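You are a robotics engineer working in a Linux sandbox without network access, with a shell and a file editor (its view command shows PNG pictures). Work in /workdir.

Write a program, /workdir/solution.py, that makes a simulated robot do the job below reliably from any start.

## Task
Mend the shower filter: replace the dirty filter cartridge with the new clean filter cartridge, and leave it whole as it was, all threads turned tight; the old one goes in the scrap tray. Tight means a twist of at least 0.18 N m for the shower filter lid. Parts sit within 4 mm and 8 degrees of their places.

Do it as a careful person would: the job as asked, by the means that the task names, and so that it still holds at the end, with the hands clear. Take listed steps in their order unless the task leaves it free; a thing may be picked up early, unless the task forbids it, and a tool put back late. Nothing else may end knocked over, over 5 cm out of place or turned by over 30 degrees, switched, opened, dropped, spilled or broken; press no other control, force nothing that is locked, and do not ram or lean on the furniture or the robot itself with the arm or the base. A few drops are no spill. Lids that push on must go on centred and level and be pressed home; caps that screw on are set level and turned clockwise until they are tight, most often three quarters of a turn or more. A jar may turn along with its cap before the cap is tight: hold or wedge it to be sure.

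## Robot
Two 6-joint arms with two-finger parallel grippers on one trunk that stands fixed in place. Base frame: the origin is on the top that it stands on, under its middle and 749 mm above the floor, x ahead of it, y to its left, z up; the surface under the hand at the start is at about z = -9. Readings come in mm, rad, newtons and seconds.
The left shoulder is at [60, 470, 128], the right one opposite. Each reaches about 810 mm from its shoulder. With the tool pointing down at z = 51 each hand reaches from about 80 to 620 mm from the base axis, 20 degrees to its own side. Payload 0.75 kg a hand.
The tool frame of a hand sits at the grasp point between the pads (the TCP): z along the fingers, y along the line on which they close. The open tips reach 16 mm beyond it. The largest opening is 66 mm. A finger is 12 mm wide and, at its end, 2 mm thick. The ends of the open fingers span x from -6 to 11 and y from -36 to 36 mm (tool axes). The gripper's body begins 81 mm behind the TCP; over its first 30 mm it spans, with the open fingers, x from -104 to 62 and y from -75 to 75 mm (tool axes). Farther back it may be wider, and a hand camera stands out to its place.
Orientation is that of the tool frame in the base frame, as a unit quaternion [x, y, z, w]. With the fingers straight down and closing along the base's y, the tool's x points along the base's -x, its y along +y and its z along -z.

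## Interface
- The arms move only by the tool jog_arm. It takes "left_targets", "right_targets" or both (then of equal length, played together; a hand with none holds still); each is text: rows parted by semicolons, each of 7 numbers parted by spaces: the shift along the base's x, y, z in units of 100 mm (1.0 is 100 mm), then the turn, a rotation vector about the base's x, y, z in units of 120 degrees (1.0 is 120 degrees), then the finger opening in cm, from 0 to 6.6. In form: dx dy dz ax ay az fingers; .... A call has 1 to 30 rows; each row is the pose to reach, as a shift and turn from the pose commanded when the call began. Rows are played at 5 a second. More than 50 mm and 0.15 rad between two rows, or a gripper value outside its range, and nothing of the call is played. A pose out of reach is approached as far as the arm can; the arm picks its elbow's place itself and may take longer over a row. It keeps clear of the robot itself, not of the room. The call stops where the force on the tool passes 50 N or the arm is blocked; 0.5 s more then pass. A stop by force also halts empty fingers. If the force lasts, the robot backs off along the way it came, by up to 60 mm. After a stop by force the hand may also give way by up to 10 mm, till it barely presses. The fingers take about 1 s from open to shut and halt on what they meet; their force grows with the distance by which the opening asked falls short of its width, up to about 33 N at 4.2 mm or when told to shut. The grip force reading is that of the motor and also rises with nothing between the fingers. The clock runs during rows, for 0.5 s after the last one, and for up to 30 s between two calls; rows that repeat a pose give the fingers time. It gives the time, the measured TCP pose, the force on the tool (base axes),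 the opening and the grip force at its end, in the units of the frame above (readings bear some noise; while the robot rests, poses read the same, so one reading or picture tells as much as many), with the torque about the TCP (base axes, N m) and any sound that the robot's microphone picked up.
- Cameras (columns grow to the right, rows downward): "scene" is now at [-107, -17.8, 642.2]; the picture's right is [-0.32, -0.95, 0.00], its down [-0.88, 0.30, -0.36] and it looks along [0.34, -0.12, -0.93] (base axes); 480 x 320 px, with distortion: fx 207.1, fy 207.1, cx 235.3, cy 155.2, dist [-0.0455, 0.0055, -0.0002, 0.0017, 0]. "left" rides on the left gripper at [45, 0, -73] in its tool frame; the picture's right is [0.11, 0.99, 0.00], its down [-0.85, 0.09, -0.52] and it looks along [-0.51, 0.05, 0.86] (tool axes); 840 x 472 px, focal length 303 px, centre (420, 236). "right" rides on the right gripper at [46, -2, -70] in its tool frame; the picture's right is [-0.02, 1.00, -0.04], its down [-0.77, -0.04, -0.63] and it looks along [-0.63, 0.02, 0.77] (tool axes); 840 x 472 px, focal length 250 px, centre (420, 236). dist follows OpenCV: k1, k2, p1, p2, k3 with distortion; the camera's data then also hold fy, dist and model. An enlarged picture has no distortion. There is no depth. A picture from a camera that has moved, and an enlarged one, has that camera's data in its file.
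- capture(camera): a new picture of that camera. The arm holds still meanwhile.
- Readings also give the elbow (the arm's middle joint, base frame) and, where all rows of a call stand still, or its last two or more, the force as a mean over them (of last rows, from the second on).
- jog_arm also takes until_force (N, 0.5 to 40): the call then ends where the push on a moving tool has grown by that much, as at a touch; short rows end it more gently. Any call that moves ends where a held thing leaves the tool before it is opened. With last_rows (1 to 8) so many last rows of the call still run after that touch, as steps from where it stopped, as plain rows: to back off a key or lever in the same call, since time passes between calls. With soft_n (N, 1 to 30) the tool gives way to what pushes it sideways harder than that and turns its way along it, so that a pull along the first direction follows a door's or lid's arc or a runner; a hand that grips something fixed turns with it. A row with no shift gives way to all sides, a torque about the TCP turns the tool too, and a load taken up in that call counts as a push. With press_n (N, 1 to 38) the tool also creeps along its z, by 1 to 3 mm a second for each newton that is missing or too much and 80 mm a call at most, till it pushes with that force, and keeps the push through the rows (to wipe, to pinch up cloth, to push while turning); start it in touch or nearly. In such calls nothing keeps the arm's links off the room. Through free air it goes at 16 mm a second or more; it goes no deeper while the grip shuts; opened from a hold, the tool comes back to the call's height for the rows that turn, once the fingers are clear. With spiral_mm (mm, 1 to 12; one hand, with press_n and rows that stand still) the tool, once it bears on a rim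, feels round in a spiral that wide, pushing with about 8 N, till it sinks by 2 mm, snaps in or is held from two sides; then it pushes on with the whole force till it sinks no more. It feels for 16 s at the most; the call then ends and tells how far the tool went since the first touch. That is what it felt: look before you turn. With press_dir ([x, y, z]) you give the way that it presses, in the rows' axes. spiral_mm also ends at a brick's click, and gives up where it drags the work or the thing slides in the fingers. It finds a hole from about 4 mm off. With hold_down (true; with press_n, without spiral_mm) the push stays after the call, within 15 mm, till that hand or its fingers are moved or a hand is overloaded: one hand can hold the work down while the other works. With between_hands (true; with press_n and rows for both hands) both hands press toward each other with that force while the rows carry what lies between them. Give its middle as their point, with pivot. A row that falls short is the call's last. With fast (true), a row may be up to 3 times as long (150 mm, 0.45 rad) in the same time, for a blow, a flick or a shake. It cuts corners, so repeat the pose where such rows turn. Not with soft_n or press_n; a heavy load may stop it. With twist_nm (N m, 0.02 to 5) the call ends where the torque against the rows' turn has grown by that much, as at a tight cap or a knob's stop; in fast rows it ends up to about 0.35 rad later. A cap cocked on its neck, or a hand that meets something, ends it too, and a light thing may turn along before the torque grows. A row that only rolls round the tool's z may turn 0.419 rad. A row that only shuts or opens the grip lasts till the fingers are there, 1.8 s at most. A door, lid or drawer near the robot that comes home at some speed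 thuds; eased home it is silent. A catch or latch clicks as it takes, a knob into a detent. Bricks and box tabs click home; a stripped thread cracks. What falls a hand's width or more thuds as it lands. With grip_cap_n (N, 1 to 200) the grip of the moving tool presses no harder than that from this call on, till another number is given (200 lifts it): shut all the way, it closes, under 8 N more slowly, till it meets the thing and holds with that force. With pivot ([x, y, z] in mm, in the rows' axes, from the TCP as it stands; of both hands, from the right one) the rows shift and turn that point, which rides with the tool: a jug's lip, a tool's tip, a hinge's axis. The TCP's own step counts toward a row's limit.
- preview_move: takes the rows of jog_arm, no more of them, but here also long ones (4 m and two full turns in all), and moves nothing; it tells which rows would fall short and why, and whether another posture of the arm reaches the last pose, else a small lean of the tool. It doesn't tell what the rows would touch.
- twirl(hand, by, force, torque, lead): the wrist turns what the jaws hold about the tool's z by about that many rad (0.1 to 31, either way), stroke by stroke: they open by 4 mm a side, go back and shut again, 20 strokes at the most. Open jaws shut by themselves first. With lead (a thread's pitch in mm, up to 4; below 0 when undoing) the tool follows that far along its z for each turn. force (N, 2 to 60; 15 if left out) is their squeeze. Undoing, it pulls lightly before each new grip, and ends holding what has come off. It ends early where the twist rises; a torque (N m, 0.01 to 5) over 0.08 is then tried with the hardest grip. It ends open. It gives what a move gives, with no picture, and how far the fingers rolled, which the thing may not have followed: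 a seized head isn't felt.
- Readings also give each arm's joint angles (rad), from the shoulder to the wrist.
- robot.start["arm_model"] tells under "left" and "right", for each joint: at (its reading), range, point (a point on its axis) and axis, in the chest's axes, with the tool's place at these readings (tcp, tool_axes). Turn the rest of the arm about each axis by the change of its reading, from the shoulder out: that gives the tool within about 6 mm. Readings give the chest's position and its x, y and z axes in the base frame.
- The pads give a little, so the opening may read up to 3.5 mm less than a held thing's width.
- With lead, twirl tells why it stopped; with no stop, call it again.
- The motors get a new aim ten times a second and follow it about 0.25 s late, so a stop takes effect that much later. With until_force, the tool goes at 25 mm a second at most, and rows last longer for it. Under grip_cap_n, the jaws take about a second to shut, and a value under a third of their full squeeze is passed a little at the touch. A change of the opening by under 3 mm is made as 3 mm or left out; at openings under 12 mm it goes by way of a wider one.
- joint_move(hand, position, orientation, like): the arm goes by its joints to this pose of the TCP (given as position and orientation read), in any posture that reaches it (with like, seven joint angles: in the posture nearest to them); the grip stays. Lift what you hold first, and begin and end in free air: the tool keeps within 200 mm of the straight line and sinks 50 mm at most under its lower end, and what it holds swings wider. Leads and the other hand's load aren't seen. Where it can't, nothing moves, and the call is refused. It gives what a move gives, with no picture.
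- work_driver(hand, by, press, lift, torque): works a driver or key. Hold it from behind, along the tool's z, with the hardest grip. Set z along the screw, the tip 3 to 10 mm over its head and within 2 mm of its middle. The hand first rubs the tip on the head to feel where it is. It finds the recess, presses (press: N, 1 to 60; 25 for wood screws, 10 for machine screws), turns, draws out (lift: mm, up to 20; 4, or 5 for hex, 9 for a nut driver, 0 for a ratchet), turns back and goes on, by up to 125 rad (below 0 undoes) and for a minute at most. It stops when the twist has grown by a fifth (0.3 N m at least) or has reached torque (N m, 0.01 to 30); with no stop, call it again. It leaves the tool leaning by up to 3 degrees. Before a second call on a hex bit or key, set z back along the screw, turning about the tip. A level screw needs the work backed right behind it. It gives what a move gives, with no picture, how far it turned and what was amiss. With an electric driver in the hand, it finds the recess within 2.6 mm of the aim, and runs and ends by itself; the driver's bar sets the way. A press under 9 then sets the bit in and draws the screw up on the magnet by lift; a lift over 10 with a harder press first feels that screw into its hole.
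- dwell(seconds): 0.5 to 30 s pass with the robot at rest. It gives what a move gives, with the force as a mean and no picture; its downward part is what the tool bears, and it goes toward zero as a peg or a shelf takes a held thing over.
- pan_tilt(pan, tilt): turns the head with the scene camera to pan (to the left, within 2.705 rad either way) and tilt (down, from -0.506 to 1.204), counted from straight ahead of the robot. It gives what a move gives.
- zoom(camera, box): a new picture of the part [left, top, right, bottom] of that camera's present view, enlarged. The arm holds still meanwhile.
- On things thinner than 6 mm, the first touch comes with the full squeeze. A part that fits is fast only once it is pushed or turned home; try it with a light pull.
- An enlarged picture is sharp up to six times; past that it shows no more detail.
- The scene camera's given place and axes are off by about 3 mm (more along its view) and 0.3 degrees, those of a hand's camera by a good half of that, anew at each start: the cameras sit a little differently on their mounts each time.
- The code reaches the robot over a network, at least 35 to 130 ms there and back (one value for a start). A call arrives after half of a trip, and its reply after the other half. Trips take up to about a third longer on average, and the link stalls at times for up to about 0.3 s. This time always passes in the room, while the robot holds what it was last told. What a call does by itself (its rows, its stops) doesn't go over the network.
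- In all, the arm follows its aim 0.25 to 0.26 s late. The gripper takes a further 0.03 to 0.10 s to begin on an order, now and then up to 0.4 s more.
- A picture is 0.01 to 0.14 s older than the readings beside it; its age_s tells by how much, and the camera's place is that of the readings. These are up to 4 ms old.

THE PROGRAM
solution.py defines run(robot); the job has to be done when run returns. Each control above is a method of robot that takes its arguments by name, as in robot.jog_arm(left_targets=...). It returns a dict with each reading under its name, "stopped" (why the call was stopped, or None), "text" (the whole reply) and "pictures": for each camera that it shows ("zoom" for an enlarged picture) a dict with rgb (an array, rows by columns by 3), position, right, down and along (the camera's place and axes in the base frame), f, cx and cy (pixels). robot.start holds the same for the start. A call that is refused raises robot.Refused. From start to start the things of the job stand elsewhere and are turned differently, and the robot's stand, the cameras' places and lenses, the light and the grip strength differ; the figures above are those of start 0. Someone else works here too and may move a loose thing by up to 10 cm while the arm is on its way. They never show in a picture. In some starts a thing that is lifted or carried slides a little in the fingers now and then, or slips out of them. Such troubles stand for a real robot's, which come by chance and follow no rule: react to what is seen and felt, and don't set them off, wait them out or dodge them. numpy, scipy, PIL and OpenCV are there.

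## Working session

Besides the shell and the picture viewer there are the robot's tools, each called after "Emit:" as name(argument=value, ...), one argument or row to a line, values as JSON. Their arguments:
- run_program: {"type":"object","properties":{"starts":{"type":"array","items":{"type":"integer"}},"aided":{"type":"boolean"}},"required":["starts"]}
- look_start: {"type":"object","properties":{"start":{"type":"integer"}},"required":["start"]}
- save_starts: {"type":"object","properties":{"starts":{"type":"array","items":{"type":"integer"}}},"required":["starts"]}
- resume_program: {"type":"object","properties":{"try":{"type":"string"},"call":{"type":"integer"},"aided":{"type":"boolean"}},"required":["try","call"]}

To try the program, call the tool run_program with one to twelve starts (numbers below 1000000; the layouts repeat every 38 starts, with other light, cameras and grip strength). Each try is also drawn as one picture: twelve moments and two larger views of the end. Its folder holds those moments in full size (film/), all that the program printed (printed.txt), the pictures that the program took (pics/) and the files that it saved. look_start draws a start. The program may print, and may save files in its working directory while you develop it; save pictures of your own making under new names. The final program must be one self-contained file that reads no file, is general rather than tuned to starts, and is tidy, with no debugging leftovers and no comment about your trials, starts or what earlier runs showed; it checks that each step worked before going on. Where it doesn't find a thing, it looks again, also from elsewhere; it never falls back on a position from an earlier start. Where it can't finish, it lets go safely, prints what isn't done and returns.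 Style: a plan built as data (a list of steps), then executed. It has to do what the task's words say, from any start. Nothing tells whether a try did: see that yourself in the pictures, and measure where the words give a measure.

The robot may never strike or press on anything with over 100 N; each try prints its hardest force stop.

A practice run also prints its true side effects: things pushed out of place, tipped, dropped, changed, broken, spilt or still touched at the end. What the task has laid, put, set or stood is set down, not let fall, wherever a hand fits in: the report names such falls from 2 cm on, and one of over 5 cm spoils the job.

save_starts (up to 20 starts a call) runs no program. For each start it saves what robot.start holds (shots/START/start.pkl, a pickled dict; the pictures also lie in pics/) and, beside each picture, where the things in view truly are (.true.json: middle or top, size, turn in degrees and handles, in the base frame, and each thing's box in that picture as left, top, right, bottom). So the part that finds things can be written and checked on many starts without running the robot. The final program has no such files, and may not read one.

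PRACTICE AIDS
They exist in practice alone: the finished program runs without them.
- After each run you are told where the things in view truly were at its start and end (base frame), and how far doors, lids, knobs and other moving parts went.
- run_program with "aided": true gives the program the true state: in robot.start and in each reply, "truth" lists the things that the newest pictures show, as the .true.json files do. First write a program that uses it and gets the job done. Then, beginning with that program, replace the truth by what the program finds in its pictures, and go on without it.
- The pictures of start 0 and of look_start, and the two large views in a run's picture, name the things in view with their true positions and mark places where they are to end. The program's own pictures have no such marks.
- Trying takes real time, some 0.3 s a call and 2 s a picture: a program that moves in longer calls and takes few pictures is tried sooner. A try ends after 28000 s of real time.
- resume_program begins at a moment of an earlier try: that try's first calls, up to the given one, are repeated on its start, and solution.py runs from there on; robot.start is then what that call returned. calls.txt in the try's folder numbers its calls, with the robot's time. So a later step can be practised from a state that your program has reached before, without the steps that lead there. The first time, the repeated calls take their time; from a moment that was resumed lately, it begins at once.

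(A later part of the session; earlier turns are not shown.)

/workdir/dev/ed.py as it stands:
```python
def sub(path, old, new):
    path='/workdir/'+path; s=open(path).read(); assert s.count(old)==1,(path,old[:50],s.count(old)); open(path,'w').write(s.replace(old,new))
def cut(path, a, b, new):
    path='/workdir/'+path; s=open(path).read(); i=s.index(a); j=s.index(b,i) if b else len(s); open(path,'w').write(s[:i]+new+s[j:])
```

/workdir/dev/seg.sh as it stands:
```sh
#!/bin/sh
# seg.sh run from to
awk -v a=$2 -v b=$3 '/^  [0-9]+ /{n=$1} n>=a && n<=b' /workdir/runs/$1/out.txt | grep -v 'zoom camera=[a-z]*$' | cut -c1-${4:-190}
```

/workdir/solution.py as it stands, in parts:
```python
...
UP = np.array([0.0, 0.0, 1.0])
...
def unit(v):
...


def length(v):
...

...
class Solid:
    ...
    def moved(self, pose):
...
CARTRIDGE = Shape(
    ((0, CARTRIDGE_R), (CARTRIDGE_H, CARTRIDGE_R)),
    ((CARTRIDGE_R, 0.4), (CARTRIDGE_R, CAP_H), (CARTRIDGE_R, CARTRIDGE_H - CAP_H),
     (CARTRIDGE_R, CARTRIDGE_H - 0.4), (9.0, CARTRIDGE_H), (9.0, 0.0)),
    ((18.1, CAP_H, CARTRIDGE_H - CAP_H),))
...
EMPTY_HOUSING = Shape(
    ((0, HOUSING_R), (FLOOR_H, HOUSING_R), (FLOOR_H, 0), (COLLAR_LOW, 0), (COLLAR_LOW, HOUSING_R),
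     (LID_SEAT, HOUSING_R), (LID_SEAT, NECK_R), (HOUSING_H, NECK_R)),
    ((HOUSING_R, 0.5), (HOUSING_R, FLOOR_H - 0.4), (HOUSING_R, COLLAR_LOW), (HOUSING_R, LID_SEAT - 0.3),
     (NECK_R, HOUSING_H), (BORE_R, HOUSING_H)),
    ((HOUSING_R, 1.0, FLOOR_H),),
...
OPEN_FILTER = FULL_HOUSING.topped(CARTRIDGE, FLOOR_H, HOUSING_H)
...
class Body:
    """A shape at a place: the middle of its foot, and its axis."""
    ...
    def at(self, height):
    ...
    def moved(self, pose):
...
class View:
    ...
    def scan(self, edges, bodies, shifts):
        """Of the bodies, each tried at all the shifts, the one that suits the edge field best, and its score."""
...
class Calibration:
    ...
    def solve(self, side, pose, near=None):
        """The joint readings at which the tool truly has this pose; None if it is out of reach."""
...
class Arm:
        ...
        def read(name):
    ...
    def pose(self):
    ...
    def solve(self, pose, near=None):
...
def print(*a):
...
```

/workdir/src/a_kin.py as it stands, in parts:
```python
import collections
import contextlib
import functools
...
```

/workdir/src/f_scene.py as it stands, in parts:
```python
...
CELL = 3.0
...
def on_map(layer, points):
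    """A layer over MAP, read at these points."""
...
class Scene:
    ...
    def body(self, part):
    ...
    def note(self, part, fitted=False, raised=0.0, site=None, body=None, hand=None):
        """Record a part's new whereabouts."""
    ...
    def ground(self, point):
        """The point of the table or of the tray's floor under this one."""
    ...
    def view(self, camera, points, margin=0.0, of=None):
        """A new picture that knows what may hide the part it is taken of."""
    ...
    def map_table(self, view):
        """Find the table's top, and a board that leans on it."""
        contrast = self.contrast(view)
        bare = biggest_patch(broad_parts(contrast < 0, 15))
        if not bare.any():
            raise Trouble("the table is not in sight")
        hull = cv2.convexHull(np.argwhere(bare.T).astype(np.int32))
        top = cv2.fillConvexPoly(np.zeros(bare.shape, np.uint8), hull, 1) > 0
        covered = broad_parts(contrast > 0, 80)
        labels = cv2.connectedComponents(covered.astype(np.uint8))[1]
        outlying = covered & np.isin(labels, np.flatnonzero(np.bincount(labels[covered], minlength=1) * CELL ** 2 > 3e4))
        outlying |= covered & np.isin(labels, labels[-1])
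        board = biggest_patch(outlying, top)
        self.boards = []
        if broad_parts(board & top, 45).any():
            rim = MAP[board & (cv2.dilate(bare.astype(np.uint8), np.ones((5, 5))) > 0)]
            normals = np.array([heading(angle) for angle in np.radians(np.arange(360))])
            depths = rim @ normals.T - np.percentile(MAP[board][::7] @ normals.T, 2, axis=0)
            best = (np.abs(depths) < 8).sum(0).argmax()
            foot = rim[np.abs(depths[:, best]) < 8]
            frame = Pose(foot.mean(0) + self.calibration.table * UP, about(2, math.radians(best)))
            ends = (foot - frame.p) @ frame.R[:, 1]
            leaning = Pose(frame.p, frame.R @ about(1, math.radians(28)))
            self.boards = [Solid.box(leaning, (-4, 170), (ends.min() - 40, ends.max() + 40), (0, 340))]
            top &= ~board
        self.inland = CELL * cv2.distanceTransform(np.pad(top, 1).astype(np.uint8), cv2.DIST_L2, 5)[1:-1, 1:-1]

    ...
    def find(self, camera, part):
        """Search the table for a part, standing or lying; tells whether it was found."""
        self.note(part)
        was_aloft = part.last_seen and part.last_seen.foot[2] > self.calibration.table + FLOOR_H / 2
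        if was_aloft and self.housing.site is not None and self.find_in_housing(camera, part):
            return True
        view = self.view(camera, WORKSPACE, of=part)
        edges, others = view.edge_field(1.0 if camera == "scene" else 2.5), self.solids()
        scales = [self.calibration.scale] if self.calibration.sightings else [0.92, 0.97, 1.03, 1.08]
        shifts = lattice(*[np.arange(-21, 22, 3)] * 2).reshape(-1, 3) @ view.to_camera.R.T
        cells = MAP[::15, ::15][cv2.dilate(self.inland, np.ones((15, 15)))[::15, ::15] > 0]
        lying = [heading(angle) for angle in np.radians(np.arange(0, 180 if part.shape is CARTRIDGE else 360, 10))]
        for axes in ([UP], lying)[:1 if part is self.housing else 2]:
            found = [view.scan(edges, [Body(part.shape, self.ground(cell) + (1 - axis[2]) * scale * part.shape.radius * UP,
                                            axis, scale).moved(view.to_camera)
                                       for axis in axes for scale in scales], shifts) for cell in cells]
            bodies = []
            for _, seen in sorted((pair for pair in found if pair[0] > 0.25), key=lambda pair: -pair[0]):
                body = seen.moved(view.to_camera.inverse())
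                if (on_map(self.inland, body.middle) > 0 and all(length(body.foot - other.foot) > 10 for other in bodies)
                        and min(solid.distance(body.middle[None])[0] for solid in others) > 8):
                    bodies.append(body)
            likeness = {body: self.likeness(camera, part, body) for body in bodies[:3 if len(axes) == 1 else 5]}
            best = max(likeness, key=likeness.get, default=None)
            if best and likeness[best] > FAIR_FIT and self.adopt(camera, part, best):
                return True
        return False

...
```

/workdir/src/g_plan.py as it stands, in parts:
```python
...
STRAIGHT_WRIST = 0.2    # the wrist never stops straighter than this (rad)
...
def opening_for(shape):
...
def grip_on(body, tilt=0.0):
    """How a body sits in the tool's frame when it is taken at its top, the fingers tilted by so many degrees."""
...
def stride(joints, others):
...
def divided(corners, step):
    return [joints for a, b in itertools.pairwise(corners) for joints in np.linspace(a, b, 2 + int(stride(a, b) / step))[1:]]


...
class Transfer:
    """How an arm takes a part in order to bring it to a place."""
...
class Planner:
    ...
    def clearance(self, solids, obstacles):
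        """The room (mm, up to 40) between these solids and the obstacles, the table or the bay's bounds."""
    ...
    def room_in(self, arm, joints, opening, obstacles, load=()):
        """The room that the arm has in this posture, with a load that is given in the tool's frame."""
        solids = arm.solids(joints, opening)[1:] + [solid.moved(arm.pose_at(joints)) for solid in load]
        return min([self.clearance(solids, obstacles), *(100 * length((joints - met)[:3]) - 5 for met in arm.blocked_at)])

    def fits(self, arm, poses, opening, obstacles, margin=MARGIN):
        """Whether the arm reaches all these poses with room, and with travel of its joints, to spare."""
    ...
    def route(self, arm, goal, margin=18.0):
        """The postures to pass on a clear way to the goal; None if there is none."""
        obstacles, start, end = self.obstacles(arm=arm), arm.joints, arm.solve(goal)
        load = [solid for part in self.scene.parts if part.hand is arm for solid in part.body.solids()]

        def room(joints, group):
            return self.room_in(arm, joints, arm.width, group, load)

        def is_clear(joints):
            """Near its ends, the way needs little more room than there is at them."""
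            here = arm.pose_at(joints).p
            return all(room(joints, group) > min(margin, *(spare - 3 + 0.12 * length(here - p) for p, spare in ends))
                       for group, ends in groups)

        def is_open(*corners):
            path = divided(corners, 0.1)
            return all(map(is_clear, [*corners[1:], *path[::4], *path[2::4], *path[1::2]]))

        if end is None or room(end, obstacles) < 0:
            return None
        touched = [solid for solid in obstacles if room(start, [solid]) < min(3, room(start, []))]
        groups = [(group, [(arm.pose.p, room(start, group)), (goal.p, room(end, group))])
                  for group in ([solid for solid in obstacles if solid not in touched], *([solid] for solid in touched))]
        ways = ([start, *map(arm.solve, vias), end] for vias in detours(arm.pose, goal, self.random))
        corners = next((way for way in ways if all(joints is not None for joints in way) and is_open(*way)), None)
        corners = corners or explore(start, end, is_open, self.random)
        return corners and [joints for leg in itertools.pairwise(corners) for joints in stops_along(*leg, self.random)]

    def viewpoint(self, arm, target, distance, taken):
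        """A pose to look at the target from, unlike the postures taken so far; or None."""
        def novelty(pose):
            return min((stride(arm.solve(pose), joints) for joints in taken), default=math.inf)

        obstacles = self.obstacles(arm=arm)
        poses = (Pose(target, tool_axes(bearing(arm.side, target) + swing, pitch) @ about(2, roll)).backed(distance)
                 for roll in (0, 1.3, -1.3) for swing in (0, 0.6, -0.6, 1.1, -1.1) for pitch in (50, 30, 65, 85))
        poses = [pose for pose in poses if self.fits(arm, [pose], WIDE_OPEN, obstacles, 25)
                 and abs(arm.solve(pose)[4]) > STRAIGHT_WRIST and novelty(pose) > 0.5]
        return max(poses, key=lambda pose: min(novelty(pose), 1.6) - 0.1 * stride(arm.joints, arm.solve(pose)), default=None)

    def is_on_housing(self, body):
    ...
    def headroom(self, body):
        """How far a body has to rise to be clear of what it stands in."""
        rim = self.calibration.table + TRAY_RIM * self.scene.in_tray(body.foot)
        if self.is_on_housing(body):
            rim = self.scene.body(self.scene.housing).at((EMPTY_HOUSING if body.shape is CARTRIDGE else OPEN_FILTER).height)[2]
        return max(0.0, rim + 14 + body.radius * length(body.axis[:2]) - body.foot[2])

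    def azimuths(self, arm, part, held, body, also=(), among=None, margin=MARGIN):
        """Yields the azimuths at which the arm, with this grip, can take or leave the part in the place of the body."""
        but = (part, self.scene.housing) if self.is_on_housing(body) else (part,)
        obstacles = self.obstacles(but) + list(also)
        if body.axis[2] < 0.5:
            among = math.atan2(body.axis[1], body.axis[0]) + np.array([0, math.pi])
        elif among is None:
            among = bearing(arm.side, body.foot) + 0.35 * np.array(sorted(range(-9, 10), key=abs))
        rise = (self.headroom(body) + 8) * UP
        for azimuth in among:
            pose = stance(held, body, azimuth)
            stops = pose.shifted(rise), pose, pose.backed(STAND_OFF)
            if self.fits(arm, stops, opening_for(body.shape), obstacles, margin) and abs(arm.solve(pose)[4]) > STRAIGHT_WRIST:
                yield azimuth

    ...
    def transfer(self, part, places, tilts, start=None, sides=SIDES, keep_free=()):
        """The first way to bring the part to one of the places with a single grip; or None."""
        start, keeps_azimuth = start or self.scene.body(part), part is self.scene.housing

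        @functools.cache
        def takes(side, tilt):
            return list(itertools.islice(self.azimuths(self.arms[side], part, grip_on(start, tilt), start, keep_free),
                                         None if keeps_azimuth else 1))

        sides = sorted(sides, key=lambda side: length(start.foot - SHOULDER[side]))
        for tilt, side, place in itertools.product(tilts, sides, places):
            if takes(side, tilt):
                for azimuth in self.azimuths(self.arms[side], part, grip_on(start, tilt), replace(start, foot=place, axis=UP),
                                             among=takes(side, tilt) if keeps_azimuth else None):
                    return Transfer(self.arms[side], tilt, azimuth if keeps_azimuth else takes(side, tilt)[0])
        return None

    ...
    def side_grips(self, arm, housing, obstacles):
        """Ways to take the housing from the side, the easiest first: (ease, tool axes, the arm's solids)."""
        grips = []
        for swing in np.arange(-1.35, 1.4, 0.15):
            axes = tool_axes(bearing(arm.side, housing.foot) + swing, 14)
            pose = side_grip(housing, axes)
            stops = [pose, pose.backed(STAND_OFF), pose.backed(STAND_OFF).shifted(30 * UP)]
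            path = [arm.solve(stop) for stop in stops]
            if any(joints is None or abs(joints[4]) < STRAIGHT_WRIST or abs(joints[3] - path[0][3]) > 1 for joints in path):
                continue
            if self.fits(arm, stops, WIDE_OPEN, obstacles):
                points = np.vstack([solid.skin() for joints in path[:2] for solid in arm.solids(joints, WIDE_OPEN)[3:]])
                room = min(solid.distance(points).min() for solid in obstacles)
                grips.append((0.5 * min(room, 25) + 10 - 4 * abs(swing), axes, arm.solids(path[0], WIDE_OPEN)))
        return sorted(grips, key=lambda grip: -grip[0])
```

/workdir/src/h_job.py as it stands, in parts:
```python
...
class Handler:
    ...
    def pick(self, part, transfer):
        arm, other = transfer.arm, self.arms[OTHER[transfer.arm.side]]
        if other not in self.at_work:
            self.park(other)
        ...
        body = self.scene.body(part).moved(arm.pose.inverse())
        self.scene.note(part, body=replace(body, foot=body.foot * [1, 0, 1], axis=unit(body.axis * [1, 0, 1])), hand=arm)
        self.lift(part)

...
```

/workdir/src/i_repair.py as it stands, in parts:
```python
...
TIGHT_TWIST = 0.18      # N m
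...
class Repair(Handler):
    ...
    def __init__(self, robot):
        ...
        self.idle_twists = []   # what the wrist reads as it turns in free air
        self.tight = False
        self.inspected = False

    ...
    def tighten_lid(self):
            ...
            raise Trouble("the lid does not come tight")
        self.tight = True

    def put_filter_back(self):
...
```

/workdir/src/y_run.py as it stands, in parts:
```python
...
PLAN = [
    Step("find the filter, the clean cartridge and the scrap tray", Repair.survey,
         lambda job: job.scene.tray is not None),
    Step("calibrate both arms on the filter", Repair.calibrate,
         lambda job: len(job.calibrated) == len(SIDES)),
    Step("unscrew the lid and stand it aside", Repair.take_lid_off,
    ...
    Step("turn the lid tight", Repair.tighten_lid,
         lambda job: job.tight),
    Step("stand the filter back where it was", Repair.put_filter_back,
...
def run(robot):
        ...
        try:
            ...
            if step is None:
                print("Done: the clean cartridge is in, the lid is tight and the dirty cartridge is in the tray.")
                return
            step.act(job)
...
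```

```bash
cd /workdir && cat src/b_parts.py src/c_view.py src/d_calib.py
```

```text
# --------------------------------------------------------------- the parts
# Proportions in mm at scale 1; the scale itself is measured at run time.

CARTRIDGE_R, CARTRIDGE_H, CAP_H = 18.5, 95.0, 4.8
HOUSING_R, HOUSING_H, WALL_R, FLOOR_H = 28.0, 78.0, 26.8, 14.0
COLLAR_LOW, LID_SEAT, NECK_R, BORE_R = 62.2, 66.4, 24.4, 22.4
LID_R, LID_H, NIPPLE_R, NIPPLE_H = 28.5, 70.0, 10.0, 13.0


@dataclass(frozen=True, eq=False)
class Shape:
    """A round part, described by the edges that it shows."""
    profile: tuple      # (height, radius) of what is opaque
    circles: tuple      # (radius, height)
    walls: tuple        # (radius, from, to)
    panes: tuple = ()   # (radius, from, to) of what is see-through
    loose_above: float = math.inf   # what lies above this height may stand a little higher

    @property
    def height(self):
        return self.profile[-1][0]

    @property
    def radius(self):
        return max(r for _, r in self.profile)

    def topped(self, other, z, join):
        """This shape up to the height `join`, and from there on another one that stands at height z."""
        return Shape(tuple((h, r) for h, r in self.profile if h <= join) + ((join, other.profile[0][1]),)
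                     + tuple((h + z, r) for h, r in other.profile[1:]),
                     tuple((r, h) for r, h in self.circles if h <= join)
                     + tuple((r, h + z) for r, h in other.circles if h + z > join + 1),
                     self.walls + tuple((r, max(a + z, join + 1), b + z) for r, a, b in other.walls),
                     self.panes, join + 1)


CARTRIDGE = Shape(
    ((0, CARTRIDGE_R), (CARTRIDGE_H, CARTRIDGE_R)),
    ((CARTRIDGE_R, 0.4), (CARTRIDGE_R, CAP_H), (CARTRIDGE_R, CARTRIDGE_H - CAP_H),
     (CARTRIDGE_R, CARTRIDGE_H - 0.4), (9.0, CARTRIDGE_H), (9.0, 0.0)),
    ((18.1, CAP_H, CARTRIDGE_H - CAP_H),))
LID = Shape(
    ((0, LID_R), (47.0, LID_R), (52.0, 26.8), (LID_H - NIPPLE_H, NIPPLE_R), (LID_H, NIPPLE_R)),
    ((LID_R, 0.4), (LID_R, 47.0), (26.8, 52.0), (9.6, LID_H), (6.0, LID_H)),
    ((LID_R, 1.0, 47.0), (NIPPLE_R, LID_H - NIPPLE_H, LID_H)))
EMPTY_HOUSING = Shape(
    ((0, HOUSING_R), (FLOOR_H, HOUSING_R), (FLOOR_H, 0), (COLLAR_LOW, 0), (COLLAR_LOW, HOUSING_R),
     (LID_SEAT, HOUSING_R), (LID_SEAT, NECK_R), (HOUSING_H, NECK_R)),
    ((HOUSING_R, 0.5), (HOUSING_R, FLOOR_H - 0.4), (HOUSING_R, COLLAR_LOW), (HOUSING_R, LID_SEAT - 0.3),
     (NECK_R, HOUSING_H), (BORE_R, HOUSING_H)),
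    ((HOUSING_R, 1.0, FLOOR_H),),
    ((WALL_R, FLOOR_H, COLLAR_LOW),))
FULL_HOUSING = Shape(
    tuple((h, max(r, CARTRIDGE_R)) for h, r in EMPTY_HOUSING.profile),
    EMPTY_HOUSING.circles + ((CARTRIDGE_R, FLOOR_H + 0.2),),
    EMPTY_HOUSING.walls + ((18.1, FLOOR_H + CAP_H, COLLAR_LOW),),
    EMPTY_HOUSING.panes)
OPEN_FILTER = FULL_HOUSING.topped(CARTRIDGE, FLOOR_H, HOUSING_H)
CLOSED_FILTER = FULL_HOUSING.topped(LID, LID_SEAT, LID_SEAT)


@dataclass(frozen=True, eq=False)
class Body:
    """A shape at a place: the middle of its foot, and its axis."""
    shape: Shape
    foot: np.ndarray
    axis: np.ndarray
    scale: float
    play: float = 0.0   # how far its loose upper part stands high

    def at(self, height):
        return self.foot + self.axis * height * self.scale

    @property
    def middle(self):
        return self.at(self.shape.height / 2)

    @property
    def top(self):
        return self.at(self.shape.height) + self.play * self.axis

    @property
    def radius(self):
        return self.shape.radius * self.scale

    def moved(self, pose):
        return replace(self, foot=pose.apply(self.foot), axis=pose.R @ self.axis)

    def solids(self):
        def level(height):
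            return self.at(height) + self.play * (height > self.shape.loose_above) * self.axis
        rings = [((r + s) / 2, low, high) for (low, r), (high, s) in itertools.pairwise(self.shape.profile)]
        return [Solid.rod(level(low), level(high), self.scale * r)
                for r, low, high in (*rings, *self.shape.panes) if high > low and r > 0]

    def outline(self, eye, spacing=2.0):
        """Points on the edges that show from the eye, their directions, and which of them are loose."""
        shape = self.shape
        frame = np.array([*across(self.axis), self.axis])
        eye = frame @ (eye - self.foot) / self.scale
        points, tangents = [], []
        for r, z in shape.circles:
            a = np.linspace(0, 2 * math.pi, int(2 * math.pi * max(r, 12) / spacing), endpoint=False)
            points.append(np.c_[r * np.cos(a), r * np.sin(a), np.full(len(a), z)])
            tangents.append(np.c_[-np.sin(a), np.cos(a), np.zeros(len(a))])
        for (r, low, high), sign in itertools.product(shape.walls, (-1, 1)):
            if length(eye[:2]) > 1.1 * r:
                a = math.atan2(eye[1], eye[0]) + sign * math.acos(r / length(eye[:2]))
                foreshortened = length(eye[:2]) / length(eye - UP * low)
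                z = np.arange(low + 1, high, spacing / foreshortened)
                points.append(r * heading(a) + np.outer(z, UP))
                tangents.append(np.tile(UP, (len(z), 1)))
        points, tangents = np.vstack(points), np.vstack(tangents)
        sight = points[:, None] + unit(eye - points)[:, None] * np.geomspace(0.25, 140, 50)[:, None]
        solid = np.interp(sight[..., 2], *zip(*shape.profile), left=0, right=0)
        shows = ~(np.hypot(sight[..., 0], sight[..., 1]) < solid - 0.7).any(1)
        loose = points[shows, 2] > shape.loose_above
        placed = self.foot + self.scale * points[shows] @ frame + np.outer(loose * self.play, self.axis)
        return placed, tangents[shows] @ frame, loose


# ------------------------------------------------------------------ vision

def sample(image, pixels):
    """The image at pixel positions (rows by columns by 2); zero outside it."""
    return cv2.remap(image, np.clip(pixels, -9, 9999).astype(np.float32), None, cv2.INTER_LINEAR)


@dataclass
class Fit:
    """A body fitted to a picture, in the camera's frame."""
    body: Body
    weight: np.ndarray  # whitens an error in (middle, axis)
    quality: float      # share of its outline that lies on edges
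    play_sd: float


def best_fit(fits):
    return max(filter(None, fits), key=lambda fit: fit.quality, default=None)


class View:
    """An undistorted picture. Points and bodies are given in its camera's frame."""

    def __init__(self, picture, camera, joints=None):
        self.rgb = picture["rgb"].astype(np.float32)
        self.f = picture["f"]
        self.centre = np.array([picture["cx"], picture["cy"]])
        self.size = np.array(self.rgb.shape[1::-1])
        self.camera, self.joints = camera, joints
        self.read_pose = Pose(np.array(picture["position"], float), Rotation.from_matrix(
            np.column_stack([picture[k] for k in ("right", "down", "along")])).as_matrix())
        smooth = cv2.GaussianBlur(self.rgb, (0, 0), 1.0)
        self.dx = cv2.Sobel(smooth, -1, 1, 0, scale=0.125)
        self.dy = cv2.Sobel(smooth, -1, 0, 1, scale=0.125)
        self.grain = 1.0 + 2.5 * float(np.median(np.sqrt((self.dx ** 2 + self.dy ** 2).sum(2))))
        self.to_camera = None   # takes the base frame to the camera's
        self.blockers = []      # solids that may hide what is looked for

    def pixels(self, points):
        return self.centre + self.f * points[..., :2] / np.maximum(points[..., 2:], 1.0)

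    def rays(self, pixels):
        flat = (np.asarray(pixels, float) - self.centre) / self.f
        return np.concatenate([flat, np.ones_like(flat[..., :1])], -1)

    def shows(self, points):
        """Which points lie in the picture with nothing in front of them."""
        pixels = self.pixels(points)
        shown = (points[..., 2] > 10) & (pixels > 2).all(-1) & (pixels < self.size - 3).all(-1)
        for solid in self.blockers:
            shown &= ~solid.hides(points)
        return shown

    def trace(self, points, tangents):
        """Pixel positions and normals of edge points."""
        pixels = self.pixels(points)
        along = unit(self.pixels(points + 0.1 * tangents) - pixels)
        return pixels, along[..., ::-1] * [1, -1]

    def edge_field(self, blur):
        """Edge directions as doubled angles, of length near 1 on any clear edge."""
        xx, yy, xy = (self.dx ** 2).sum(2), (self.dy ** 2).sum(2), (self.dx * self.dy).sum(2)
        energy = xx + yy
        norm = 0.5 * (energy + cv2.GaussianBlur(energy, (0, 0), 2.0)) + self.grain ** 2
        return cv2.GaussianBlur(np.dstack([xx - yy, 2 * xy]) / norm[..., None], (0, 0), blur)

    @staticmethod
    def agreement(edges, pixels, normals):
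        """How well each row of outline pixels lies along the edge field."""
        doubled = np.stack([normals[..., 0] ** 2 - normals[..., 1] ** 2,
                            2 * normals[..., 0] * normals[..., 1]], -1)
        return (sample(edges, pixels) * doubled).sum(-1).mean(-1)

    def scan(self, edges, bodies, shifts):
        """Of the bodies, each tried at all the shifts, the one that suits the edge field best, and its score."""
        best = (-math.inf, None)
        for body in bodies:
            points, tangents, _ = body.outline(ORIGIN, 4.0)
            scores = self.agreement(edges, self.pixels(points + shifts[:, None]), self.trace(points, tangents)[1])
            if scores.max() > best[0]:
                best = float(scores.max()), replace(body, foot=body.foot + shifts[scores.argmax()])
        return best

    def search(self, body, reach):
        """The best fit of the body within `reach` mm of where it is given; None if it is out of sight."""
        per_mm = self.f / max(body.middle[2], 30)
        step = max(1.0, 0.5 * per_mm, reach * per_mm / 35)
        edges = self.edge_field(max(1.0, 0.8 * step))
        line = np.arange(-reach * per_mm, reach * per_mm + step, step)
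        shifts = lattice(line, line).reshape(-1, 3)[:, :2]
        shifts = shifts[np.hypot(*shifts.T) <= reach * per_mm + step]
        sight, doubt, starts = unit(body.middle), float(np.clip(0.6 * reach / length(body.middle), 0.025, 0.08)), []
        fars = np.linspace(-doubt, doubt, 1 + 2 * round(doubt / 0.03))
        for far, roll in itertools.product(fars, (0, -0.06, 0.06) if doubt > 0.05 else (0,)):
            tried = body.moved(Pose(far * body.middle, turn(roll * sight)))
            points, tangents, _ = tried.outline(ORIGIN, 3.0)
            shown = self.shows(points) | (reach > 20)
            if shown.sum() >= 20:
                pixels, normals = self.trace(points[shown], tangents[shown])
                scores = self.agreement(edges, pixels + shifts[:, None], normals)
                aim = unit(self.rays(self.pixels(tried.middle) + shifts[scores.argmax()]))
                starts.append((scores.max(), tried.moved(Pose(ORIGIN, turn_onto(sight, aim)))))
        return best_fit(self.fit(start) for _, start in sorted(starts, key=lambda start: -start[0])[:5])

    def refit(self, held, tool):
        """The best fit of a body that may have slid or swung between the pads; it is given in the tool's frame."""
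        edges = self.edge_field(2.5)
        slid = lattice(np.arange(-6, 7, 1.5), np.arange(-6, 16, 3)).reshape(-1, 3)[:, [0, 2, 1]] @ tool.R.T
        starts = [self.scan(edges, [held.moved(tool @ BASE.turned(about(1, angle), PAD))], slid)
                  for angle in np.arange(-30, 31) / 35]
        unmoved = self.fit(held.moved(tool), closely=True)
        fits = [self.fit(start) for _, start in sorted(starts, key=lambda start: -start[0])[:4]]
        return max(filter(None, [unmoved, *fits]), key=lambda fit: fit.quality + 0.06 * (fit is unmoved), default=None)

    def nearest_edges(self, pixels, normals, reach):
        """For each outline pixel: the offset to the edge along its normal, and that edge's clarity."""
        offsets = np.arange(-math.ceil(2 * reach) - 2, math.ceil(2 * reach) + 3) * 0.5
        probes = pixels[:, None] + normals[:, None] * offsets[:, None]
        dx, dy = sample(self.dx, probes), sample(self.dy, probes)
        nx, ny = normals[:, None, :1], normals[:, None, 1:]
        slope = np.linalg.norm(dx * nx + dy * ny, axis=2)
        askew = np.linalg.norm(dx * ny - dy * nx, axis=2)[:, 1:-1]
        before, here, after = slope[:, :-2], slope[:, 1:-1], slope[:, 2:]
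        peak = (here >= before) & (here > after) & (here > 1.5 * askew)
        merit = peak * here / (here + 3 * self.grain) * np.exp(-(offsets[1:-1] / reach) ** 2)
        pick = np.arange(len(pixels)), merit.argmax(1)
        bend = np.minimum(before[pick] - 2 * here[pick] + after[pick], -1e-6)
        found = offsets[1:-1][pick[1]] + 0.25 * np.clip((before[pick] - after[pick]) / bend, -1, 1)
        return found, peak[pick] * here[pick] ** 2 / (here[pick] ** 2 + self.grain ** 2)

    def fit(self, body, closely=False):
        """Draw the body's outline onto the edges near it; None if too little of it is in sight."""
        first = body
        px = max(1.0, 0.3 * self.f / length(body.middle))
        prior = 1 / np.array([25, 25, 25, 0.09, 0.09, 1.5]) ** 2
        for reach in px * np.array([7, 7, 5, 4, 3, 2.5, 2, 2, 2][3 * closely:]):
            points, tangents, loose = body.outline(ORIGIN)
            pixels, normals = self.trace(points, tangents)
            in_sight = self.shows(points)
            if in_sight.sum() < 40:
                return None
            miss, clarity = self.nearest_edges(pixels, normals, reach)
            trust = in_sight * clarity / (1 + (miss / (0.4 * reach)) ** 2) / (1.5 * px) ** 2
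            pull = np.c_[self.f * normals, -((pixels - self.centre) * normals).sum(1)] / points[:, 2:]
            leans = np.array(across(body.axis))
            jacobian = np.c_[pull, np.cross(points - body.middle, pull) @ np.cross(body.axis, leans).T,
                             loose * (pull @ body.axis)]
            information = jacobian.T @ (jacobian * trust[:, None])
            drift = np.r_[body.middle - first.middle, leans @ (body.axis - first.axis), body.play - first.play]
            step = np.linalg.solve(information + np.diag(prior), jacobian.T @ (trust * miss) - prior * drift)
            axis = unit(body.axis + step[3:5] @ leans)
            foot = body.middle + step[:3] - axis * body.scale * body.shape.height / 2
            body = replace(body, foot=foot, axis=axis, play=body.play + step[5])
        spread = np.linalg.inv(information + np.diag(prior * [1, 1, 1, 0, 0, 1] + [0, 0, 0, 9, 9, 0]))
        floor = np.diag([0.3, 0.3, 0.3, 0.007, 0.007]) ** 2
        floor[:3, :3] += np.outer(body.middle, body.middle) * 0.006 ** 2
        whiten = np.linalg.inv(np.linalg.cholesky(spread[:5, :5] + floor))
        quality = (clarity * (np.abs(miss) < 1.2 * px))[in_sight].sum() / max(in_sight.sum(), 0.4 * len(points))
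        return Fit(body, np.c_[whiten[:, :3], whiten[:, 3:] @ leans], float(quality), math.sqrt(spread[5, 5]))


# ------------------------------------------------------------- calibration

@dataclass
class Sighting:
    """A part seen standing upright, its foot `raised` above the table (at scale 1)."""
    camera: str
    joints: np.ndarray
    read_pose: Pose
    fit: Fit
    site: slice
    raised: float


class Calibration:
    """One estimate, from all sightings, of the arms' and cameras' errors, the table's height,
    the parts' scale and the sites where parts stand or stood."""

    TABLE, SCALE = 0, 1
    MOUNT = {"scene": slice(2, 8), "left": slice(8, 14), "right": slice(14, 20)}
    OFFSETS = {"left": slice(20, 26), "right": slice(29, 35)}
    SHIFT = {"left": slice(26, 29), "right": slice(35, 38)}

    def __init__(self):
        arm = [*np.radians([1.2, 0.4, 0.4, 3.5, 2.5, 3.0]), 7, 7, 4]
        hand_camera = [0.9, 0.9, 1.6, 0.003, 0.003, 0.003]
        self.sd = np.array([6, 0.1, 2, 2, 3.5, 0.005, 0.005, 0.005] + 2 * hand_camera + 2 * arm)
        self.prior = np.r_[-5.0, 1.0, np.zeros(36)]
        self.x = self.prior.copy()
        self.spread = np.diag(self.sd ** 2)
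        self.sightings = []

    @property
    def table(self):
        return float(self.x[self.TABLE])

    @property
    def scale(self):
        return float(self.x[self.SCALE])

    def new_site(self, point):
        """A site is an x, a y and the error that heights have there."""
        site, sd = [*point[:2], 0], np.array([60, 60, 2.0])
        self.spread = np.pad(self.spread, (0, 3)) + np.diag(np.r_[0 * self.x, sd ** 2])
        self.prior, self.x, self.sd = np.r_[self.prior, site], np.r_[self.x, site], np.r_[self.sd, sd]
        return slice(len(self.x) - 3, len(self.x))

    def standing(self, shape, site, raised=0.0):
        return Body(shape, self.x[site] + (self.table + raised * self.scale) * UP, UP, self.scale)

    def frames(self, side, joints):
        """Where an arm's links and its tool truly are at these joint readings."""
        shift = self.x[self.SHIFT[side]]
        return [frame.shifted(shift) for frame in link_frames(side, joints + self.x[self.OFFSETS[side]])]

    def solve(self, side, pose, near=None):
        """The joint readings at which the tool truly has this pose; None if it is out of reach."""
        joints, offsets = inverse(side, pose.shifted(-self.x[self.SHIFT[side]]), near), self.x[self.OFFSETS[side]]
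        return None if joints is None or travel_left(joints - offsets) < 0 else joints - offsets

    def camera_pose(self, seen):
        mount = self.x[self.MOUNT[seen.camera]]
        pose = seen.read_pose @ Pose(mount[:3], turn(mount[3:]))
        if seen.camera == "scene":
            return pose
        return self.frames(seen.camera, seen.joints)[-1] @ forward(seen.camera, seen.joints).inverse() @ pose

    def predict(self, seen, body):
        """A body's middle and axis in a camera's frame, and their slopes along the estimate."""
        camera = self.camera_pose(seen)
        middle, axis = (body.middle - camera.p) @ camera.R, body.axis @ camera.R
        slopes = np.zeros((6, len(self.x)))
        slopes[:, self.MOUNT[seen.camera]] = -np.block([
            [np.eye(3), np.cross(np.eye(3), middle).T], [np.zeros((3, 3)), np.cross(np.eye(3), axis).T]])
        if seen.camera != "scene":
            frames = self.frames(seen.camera, seen.joints)
            axes = np.array([f.R[:, i] for f, i in zip(frames, JOINT_AXES)])
            levers = body.middle - np.array([f.p for f in frames[:6]])
            slopes[:, self.OFFSETS[seen.camera]] = -np.c_[np.cross(axes, levers) @ camera.R,
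                                                          np.cross(axes, body.axis) @ camera.R].T
            slopes[:3, self.SHIFT[seen.camera]] = -camera.R.T
        return np.r_[middle, axis], slopes, camera

    def doubt(self, seen, body):
        """How far (mm) the body may appear from where it is expected in that camera."""
        slopes = self.predict(seen, body)[1][:3]
        return math.sqrt(np.linalg.eigvalsh(slopes @ self.spread @ slopes.T)[-1])

    def residual(self, sighting):
        found = sighting.fit.body
        body = self.standing(found.shape, sighting.site, sighting.raised)
        value, slopes, camera = self.predict(sighting, body)
        slopes[:3, sighting.site], slopes[:3, self.TABLE] = camera.R.T, camera.R[2]
        slopes[:3, self.SCALE] = camera.R[2] * (sighting.raised + found.shape.height / 2) - value[:3] / self.scale
        value[:3] *= found.scale / self.scale
        return sighting.fit.weight @ (value - np.r_[found.middle, found.axis]), sighting.fit.weight @ slopes

    def surprise(self, sighting):
        """How many standard deviations a new sighting lies from the estimate."""
        miss, slopes = self.residual(sighting)
        return math.sqrt(miss @ np.linalg.solve(np.eye(5) + slopes @ self.spread @ slopes.T, miss))

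    def add(self, sighting):
        self.sightings.append(sighting)
        for tolerance in (1e3, 12, 6, 3, 3, 3):
            information = np.diag(self.sd ** -2.0)
            gradient = (self.x - self.prior) / self.sd ** 2
            for seen in self.sightings:
                miss, slopes = self.residual(seen)
                trust = 1 / (1 + miss @ miss / tolerance ** 2)
                information += trust * slopes.T @ slopes
                gradient += trust * slopes.T @ miss
            self.spread = np.linalg.inv(information)
            self.x = self.x - self.spread @ gradient
```

```bash
cd /workdir && dev/seg.sh 051_start27 108 124 170 | head -30; python3 - <<'EOF'
exec(open('dev/ed.py').read())
A='src/a_kin.py'; I='src/i_repair.py'; Y='src/y_run.py'
sub(A,'''import collections
''','''"""Replace the shower filter's dirty cartridge with the clean one.

The parts are found by fitting their outlines to the cameras' pictures, and the same sightings calibrate
the arms. One hand holds the housing from the side while the other turns the lid from above.
The steps are listed in PLAN, at the end. Lengths are in mm, in the base frame unless noted.
"""
import collections
''')
sub(I,'''        self.tight = False
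''','''        self.lid_twist = 0.0    # what the lid has held out against at the end (N m)
''')
sub(I,'''        self.tight = True
''','''        self.lid_twist = twist
''')
sub(Y,'''lambda job: job.tight),''','''lambda job: job.lid_twist > TIGHT_TWIST),''')
sub(Y,'''                print("Done: the clean cartridge is in, the lid is tight and the dirty cartridge is in the tray.")
''','''                print("Done: the dirty cartridge is in the tray, the clean one is in the filter, "
                      f"and the lid is tight at {job.lid_twist:.2f} N m.")
''')
EOF
cat > dev/lint.py <<'EOF'
import ast,re,collections,sys
s=open('/workdir/solution.py').read(); t=ast.parse(s)
words=collections.Counter(n.id for n in ast.walk(t) if isinstance(n,ast.Name) and isinstance(n.ctx,ast.Load))+collections.Counter(n.attr for n in ast.walk(t) if isinstance(n,ast.Attribute) and isinstance(n.ctx,ast.Load))
for n in ast.walk(t):
    if isinstance(n,(ast.FunctionDef,ast.ClassDef)) and not words[n.name] and not n.name.startswith('__'): print('unused def',n.name)
    if isinstance(n,ast.Name) and isinstance(n.ctx,ast.Store) and not words[n.id] and n.id!='_': print('unused name',n.id,n.lineno)
    if isinstance(n,ast.Attribute) and isinstance(n.ctx,ast.Store) and not words[n.attr]: print('unused attr',n.attr,n.lineno)
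    if isinstance(n,(ast.Import,ast.ImportFrom)):
        for a in n.names:
            if not words[a.asname or a.name]: print('unused import',a.name)
    if isinstance(n,ast.FunctionDef):
        loads={x.id for x in ast.walk(n) if isinstance(x,ast.Name) and isinstance(x.ctx,ast.Load)}
        for x in ast.walk(n):
            if isinstance(x,ast.Name) and isinstance(x.ctx,ast.Store) and x.id not in loads and x.id!='_': print('unused local',x.id,x.lineno)
        for a in n.args.args:
            if a.arg not in loads and a.arg!='self': print('unused arg',n.name,a.arg)
for i,l in enumerate(s.split('\n'),1):
    if len(l)>120: print('long',i,len(l),l.strip()[:70])
    if l!=l.rstrip(): print('trail',i)
for m in re.finditer(r'\n{4,}',s): print('blank',s[:m.start()].count('\n'))
print(len(s.split('\n')),'lines')
EOF
cat src/*.py > solution.py; python3 dev/lint.py
```

```text
  108 jog_ L n2 d(1.3 -3.7 4.8) r1 > (81.7 66.0 128.3) q0.00 F(0 8 -2) T-0.02 w40.1
  109 jog_ L n2 d(-1.6 3.0 -1.4) r1 > (79.9 64.3 128.0) q0.00 F(1 -5 2) T-0.04 w40.1
  110 jog_ L n3 d(0.0 0.0 0.0) r0 > (79.9 64.6 127.6) q0.00 F(0 -4 2) T-0.08 w16.8 | housi 83,72,31 y-41 t1 | lid 83,72,89 y-41 t1
  111 jog_ L n4 d(2.5 -2.6 21.9) r1 > (79.8 64.7 138.7) q0.00 F(0 0 -6) T-0.02 w16.8 | housi 83,73,42 y-41 t1 | lid 83,72,100 y-41 t1
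 grip filter q0.62 top[ 3.2 -0.5  4.8] ax[ 0.  -0.8] err [-6.6  3.9 -3.7]
 review ok
  114 join hand=left position=[121.   45.3 150.3] | housi 122,56,45 y-41 t0 | lid 122,56,102 y-41 t0
  115 zoom camera=scene | housi 119,53,32 y-42 t2 | lid 117,52,90 y-42 t2 | dirty 116,51,54 y-41 t4
 review ok
  116 zoom camera=left | housi 119,53,31 y-42 t0 | lid 119,53,89 y-42 t0
 grip filter q0.42 top[-2.2 -1.6 28. ] ax[-0.4 -0.1] err [ -6.1   3.2 -13.1]
  117 jog_ L n4 d(-3.5 5.9 23.9) r2 > (119.4 48.9 143.2) q-0.10 F(1 -3 1) T0.01 w0.0 STOP stopped in row 1 (left hand): the held thing left the tool; the commanded pose i
#! While trying to unscrew the lid and stand it aside: the left arm was held up: stopped in row 1 (left hand): the held thing left the tool; the commanded pose is now the
  118 jog_ L n5 d(-0.2 -2.5 37.5) r2 > (120.0 48.5 171.2) q-0.09 F(-0 -1 -4) T-0.13 w0.0
#! While trying to unscrew the lid and stand it aside: the filter has left the fingers.
  119 zoom camera=scene | dirty 119,53,52 y-41 t0
 sight scene filter True q0.76 pl1.4~0.7 su[2.5] err [-5.8  5.1 -5.9]
# find scene filter True err [-5.8  5.1 -5.9]
  124 jog_ L n2 d(0.4 0.6 -1.5) r0 > (120.0 48.3 171.2) q-0.09 F(1 -4 -3) T-0.12 w0.0
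long 1071 121 outlying = covered & np.isin(labels, np.flatnonzero(np.bincount(labels
long 1136 123 found = [view.scan(edges, [Body(part.shape, self.ground(cell) + (1 - a
long 1142 121 if (on_map(self.inland, body.middle) > 0 and all(length(body.foot - ot
long 1258 125 return [joints for a, b in itertools.pairwise(corners) for joints in n
long 1354 122 return min([self.clearance(solids, obstacles), *(100 * length((joints 
long 1384 121 for group in ([solid for solid in obstacles if solid not in touched], 
long 1400 125 return max(poses, key=lambda pose: min(novelty(pose), 1.6) - 0.1 * str
long 1411 127 rim = self.scene.body(self.scene.housing).at((EMPTY_HOUSING if body.sh
long 1426 126 if self.fits(arm, stops, opening_for(body.shape), obstacles, margin) a
long 1450 126 for azimuth in self.azimuths(self.arms[side], part, grip_on(start, til
long 1513 124 if any(joints is None or abs(joints[4]) < STRAIGHT_WRIST or abs(joints
long 1652 121 self.scene.note(part, body=replace(body, foot=body.foot * [1, 0, 1], a
2146 lines
```

```bash
cd /workdir && python3 - <<'EOF'
exec(open('dev/ed.py').read())
F='src/f_scene.py'; G='src/g_plan.py'; H='src/h_job.py'
sub(F,'''        outlying = covered & np.isin(labels, np.flatnonzero(np.bincount(labels[covered], minlength=1) * CELL ** 2 > 3e4))
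''','''        areas = np.bincount(labels[covered], minlength=1) * CELL ** 2
        outlying = covered & np.isin(labels, np.flatnonzero(areas > 3e4))
''')
sub(F,'''            found = [view.scan(edges, [Body(part.shape, self.ground(cell) + (1 - axis[2]) * scale * part.shape.radius * UP,
                                            axis, scale).moved(view.to_camera)
                                       for axis in axes for scale in scales], shifts) for cell in cells]
''','''            found = [view.scan(edges, [placed(cell, axis, scale) for axis in axes for scale in scales], shifts)
                     for cell in cells]
''')
sub(F,'''        """Search the table for a part, standing or lying; tells whether it was found."""
        self.note(part)
''','''        """Search the table for a part, standing or lying; tells whether it was found."""
        def placed(cell, axis, scale):
            foot = self.ground(cell) + (1 - axis[2]) * scale * part.shape.radius * UP
            return Body(part.shape, foot, axis, scale).moved(view.to_camera)

        self.note(part)
''')
sub(F,'''                if (on_map(self.inland, body.middle) > 0 and all(length(body.foot - other.foot) > 10 for other in bodies)
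''','''                if (on_map(self.inland, body.middle) > 0
                        and all(length(body.foot - other.foot) > 10 for other in bodies)
''')
sub(G,'''    return [joints for a, b in itertools.pairwise(corners) for joints in np.linspace(a, b, 2 + int(stride(a, b) / step))[1:]]
''','''    return [joints for a, b in itertools.pairwise(corners)
            for joints in np.linspace(a, b, 2 + int(stride(a, b) / step))[1:]]
''')
sub(G,'''        return min([self.clearance(solids, obstacles), *(100 * length((joints - met)[:3]) - 5 for met in arm.blocked_at)])
''','''        return min([self.clearance(solids, obstacles),
                    *(100 * length((joints - met)[:3]) - 5 for met in arm.blocked_at)])
''')
sub(G,'''        groups = [(group, [(arm.pose.p, room(start, group)), (goal.p, room(end, group))])
                  for group in ([solid for solid in obstacles if solid not in touched], *([solid] for solid in touched))]
''','''        untouched = [solid for solid in obstacles if solid not in touched]
        groups = [(group, [(arm.pose.p, room(start, group)), (goal.p, room(end, group))])
                  for group in (untouched, *([solid] for solid in touched))]
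''')
sub(G,'''        return max(poses, key=lambda pose: min(novelty(pose), 1.6) - 0.1 * stride(arm.joints, arm.solve(pose)), default=None)
''','''        return max(poses, default=None,
                   key=lambda pose: min(novelty(pose), 1.6) - 0.1 * stride(arm.joints, arm.solve(pose)))
''')
sub(G,'''            rim = self.scene.body(self.scene.housing).at((EMPTY_HOUSING if body.shape is CARTRIDGE else OPEN_FILTER).height)[2]
''','''            below = EMPTY_HOUSING if body.shape is CARTRIDGE else OPEN_FILTER
            rim = self.scene.body(self.scene.housing).at(below.height)[2]
''')
sub(G,'''            if self.fits(arm, stops, opening_for(body.shape), obstacles, margin) and abs(arm.solve(pose)[4]) > STRAIGHT_WRIST:
''','''            if (self.fits(arm, stops, opening_for(body.shape), obstacles, margin)
                    and abs(arm.solve(pose)[4]) > STRAIGHT_WRIST):
''')
sub(G,'''                for azimuth in self.azimuths(self.arms[side], part, grip_on(start, tilt), replace(start, foot=place, axis=UP),
                                             among=takes(side, tilt) if keeps_azimuth else None):
                    return Transfer(self.arms[side], tilt, azimuth if keeps_azimuth else takes(side, tilt)[0])
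''','''                arm, end = self.arms[side], replace(start, foot=place, axis=UP)
                for azimuth in self.azimuths(arm, part, grip_on(start, tilt), end,
                                             among=takes(side, tilt) if keeps_azimuth else None):
                    return Transfer(arm, tilt, azimuth if keeps_azimuth else takes(side, tilt)[0])
''')
sub(G,'''            if any(joints is None or abs(joints[4]) < STRAIGHT_WRIST or abs(joints[3] - path[0][3]) > 1 for joints in path):
''','''            if any(joints is None or abs(joints[4]) < STRAIGHT_WRIST or abs(joints[3] - path[0][3]) > 1
                   for joints in path):
''')
sub(H,'''        self.scene.note(part, body=replace(body, foot=body.foot * [1, 0, 1], axis=unit(body.axis * [1, 0, 1])), hand=arm)
''','''        centred = replace(body, foot=body.foot * [1, 0, 1], axis=unit(body.axis * [1, 0, 1]))
        self.scene.note(part, body=centred, hand=arm)
''')
EOF
cat src/*.py > solution.py; python3 dev/lint.py; python3 -c "import solution; print(len(solution.PLAN))"; grep -n "open(\|truth\|pickle\|dprint" solution.py; grep -n "#" solution.py | grep -v "^.*# --" | cut -c1-150
```

```text
2160 lines
9
1295:        if abs(tip[4]) > STRAIGHT_WRIST and is_open(branch[-1], tip):
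1298:            if is_open(tip, rest[-1]):
1307:    farthest = next(index for index in range(len(way) - 1, 0, -1) if index == 1 or is_open(way[0], way[index]))
1383:        def is_open(*corners):
1394:        corners = next((way for way in ways if all(joints is not None for joints in way) and is_open(*way)), None)
23:INWARD = {"left": -1, "right": 1}   # the way that an arm swings toward the middle
197:PAD = np.array([2.5, 0.0, 6.0])     # middle of the finger pads, in the tool's frame
256:# Proportions in mm at scale 1; the scale itself is measured at run time.
267:    profile: tuple      # (height, radius) of what is opaque
268:    circles: tuple      # (radius, height)
269:    walls: tuple        # (radius, from, to)
270:    panes: tuple = ()   # (radius, from, to) of what is see-through
271:    loose_above: float = math.inf   # what lies above this height may stand a little higher
323:    play: float = 0.0   # how far its loose upper part stands high
387:    weight: np.ndarray  # whitens an error in (middle, axis)
388:    quality: float      # share of its outline that lies on edges
411:        self.to_camera = None   # takes the base frame to the camera's
412:        self.blockers = []      # solids that may hide what is looked for
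656:FRICTION = np.radians([0.33, 0.46, 0.45, 0.17, 0.15, 0.27])     # how far a joint trails its aim
657:LINK_BOXES = (                          # (link, spans along its x, y, z); link 6 is the tool
667:FINGER_SLICES = ((8.5, 5, 16, 4), (12, 12, 4, -12), (17, 22, -12, -30), (25, 33, -30, -70))   # half width, depth, z
695:        self.aim = forward(side, self.joints)   # the pose last commanded
696:        self.trim = np.zeros(6)                 # learnt: the lead that the joints need besides friction and sag
697:        self.blocked_at = []                    # postures in which it has met something on its way
876:STRAY = 100.0   # how far a thing may have been moved
900:    fitted: bool = False    # it sits in or on the housing
901:    raised: float = 0.0     # height of its foot over the table, at scale 1
902:    site: slice = None      # the calibration's site where it stands
903:    body: Body = None       # how it lies, or how it sits in the tool's frame
905:    last_seen: Body = None  # where it was before it was lost
928:        self.inland = None      # over MAP: the distance to the end of the free table top
1219:                [-0.912, 0, -0.410, 30]])   # planes over (x, |y|, z) that the arms stay within, for the walls' sake
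1220:MARGIN = 6.0            # the least room that a hand keeps at work
1221:STAND_OFF = 45.0        # how far short of a grip the hand stops to look
1222:STRAIGHT_WRIST = 0.2    # the wrist never stops straighter than this (rad)
1223:WIDE_BITE = 23.0        # how much lower the fingers are on the lid's wall than on its nipple
1337:        self.caution = 1.0      # the share of the usual margins that is kept
1537:TILTS = (0, 15, 30, 45)                     # of the fingers against a standing part, in degrees
1549:        self.at_work = []       # the arms whose fingers are round a part
1736:FEWEST_TURNS, MOST_TURNS = 2.1, 7.0     # to undo or do up the thread
1737:TIGHT_TWIST = 0.18      # N m
1746:        self.calibrated = []    # the sides that are
1747:        self.hold = None        # how the housing is being held
1748:        self.home = None        # the site where the filter stood before it was moved for room
1749:        self.idle_twists = []   # what the wrist reads as it turns in free air
1750:        self.lid_twist = 0.0    # what the lid has held out against at the end (N m)
2105:TRIES = 8       # for each step
```

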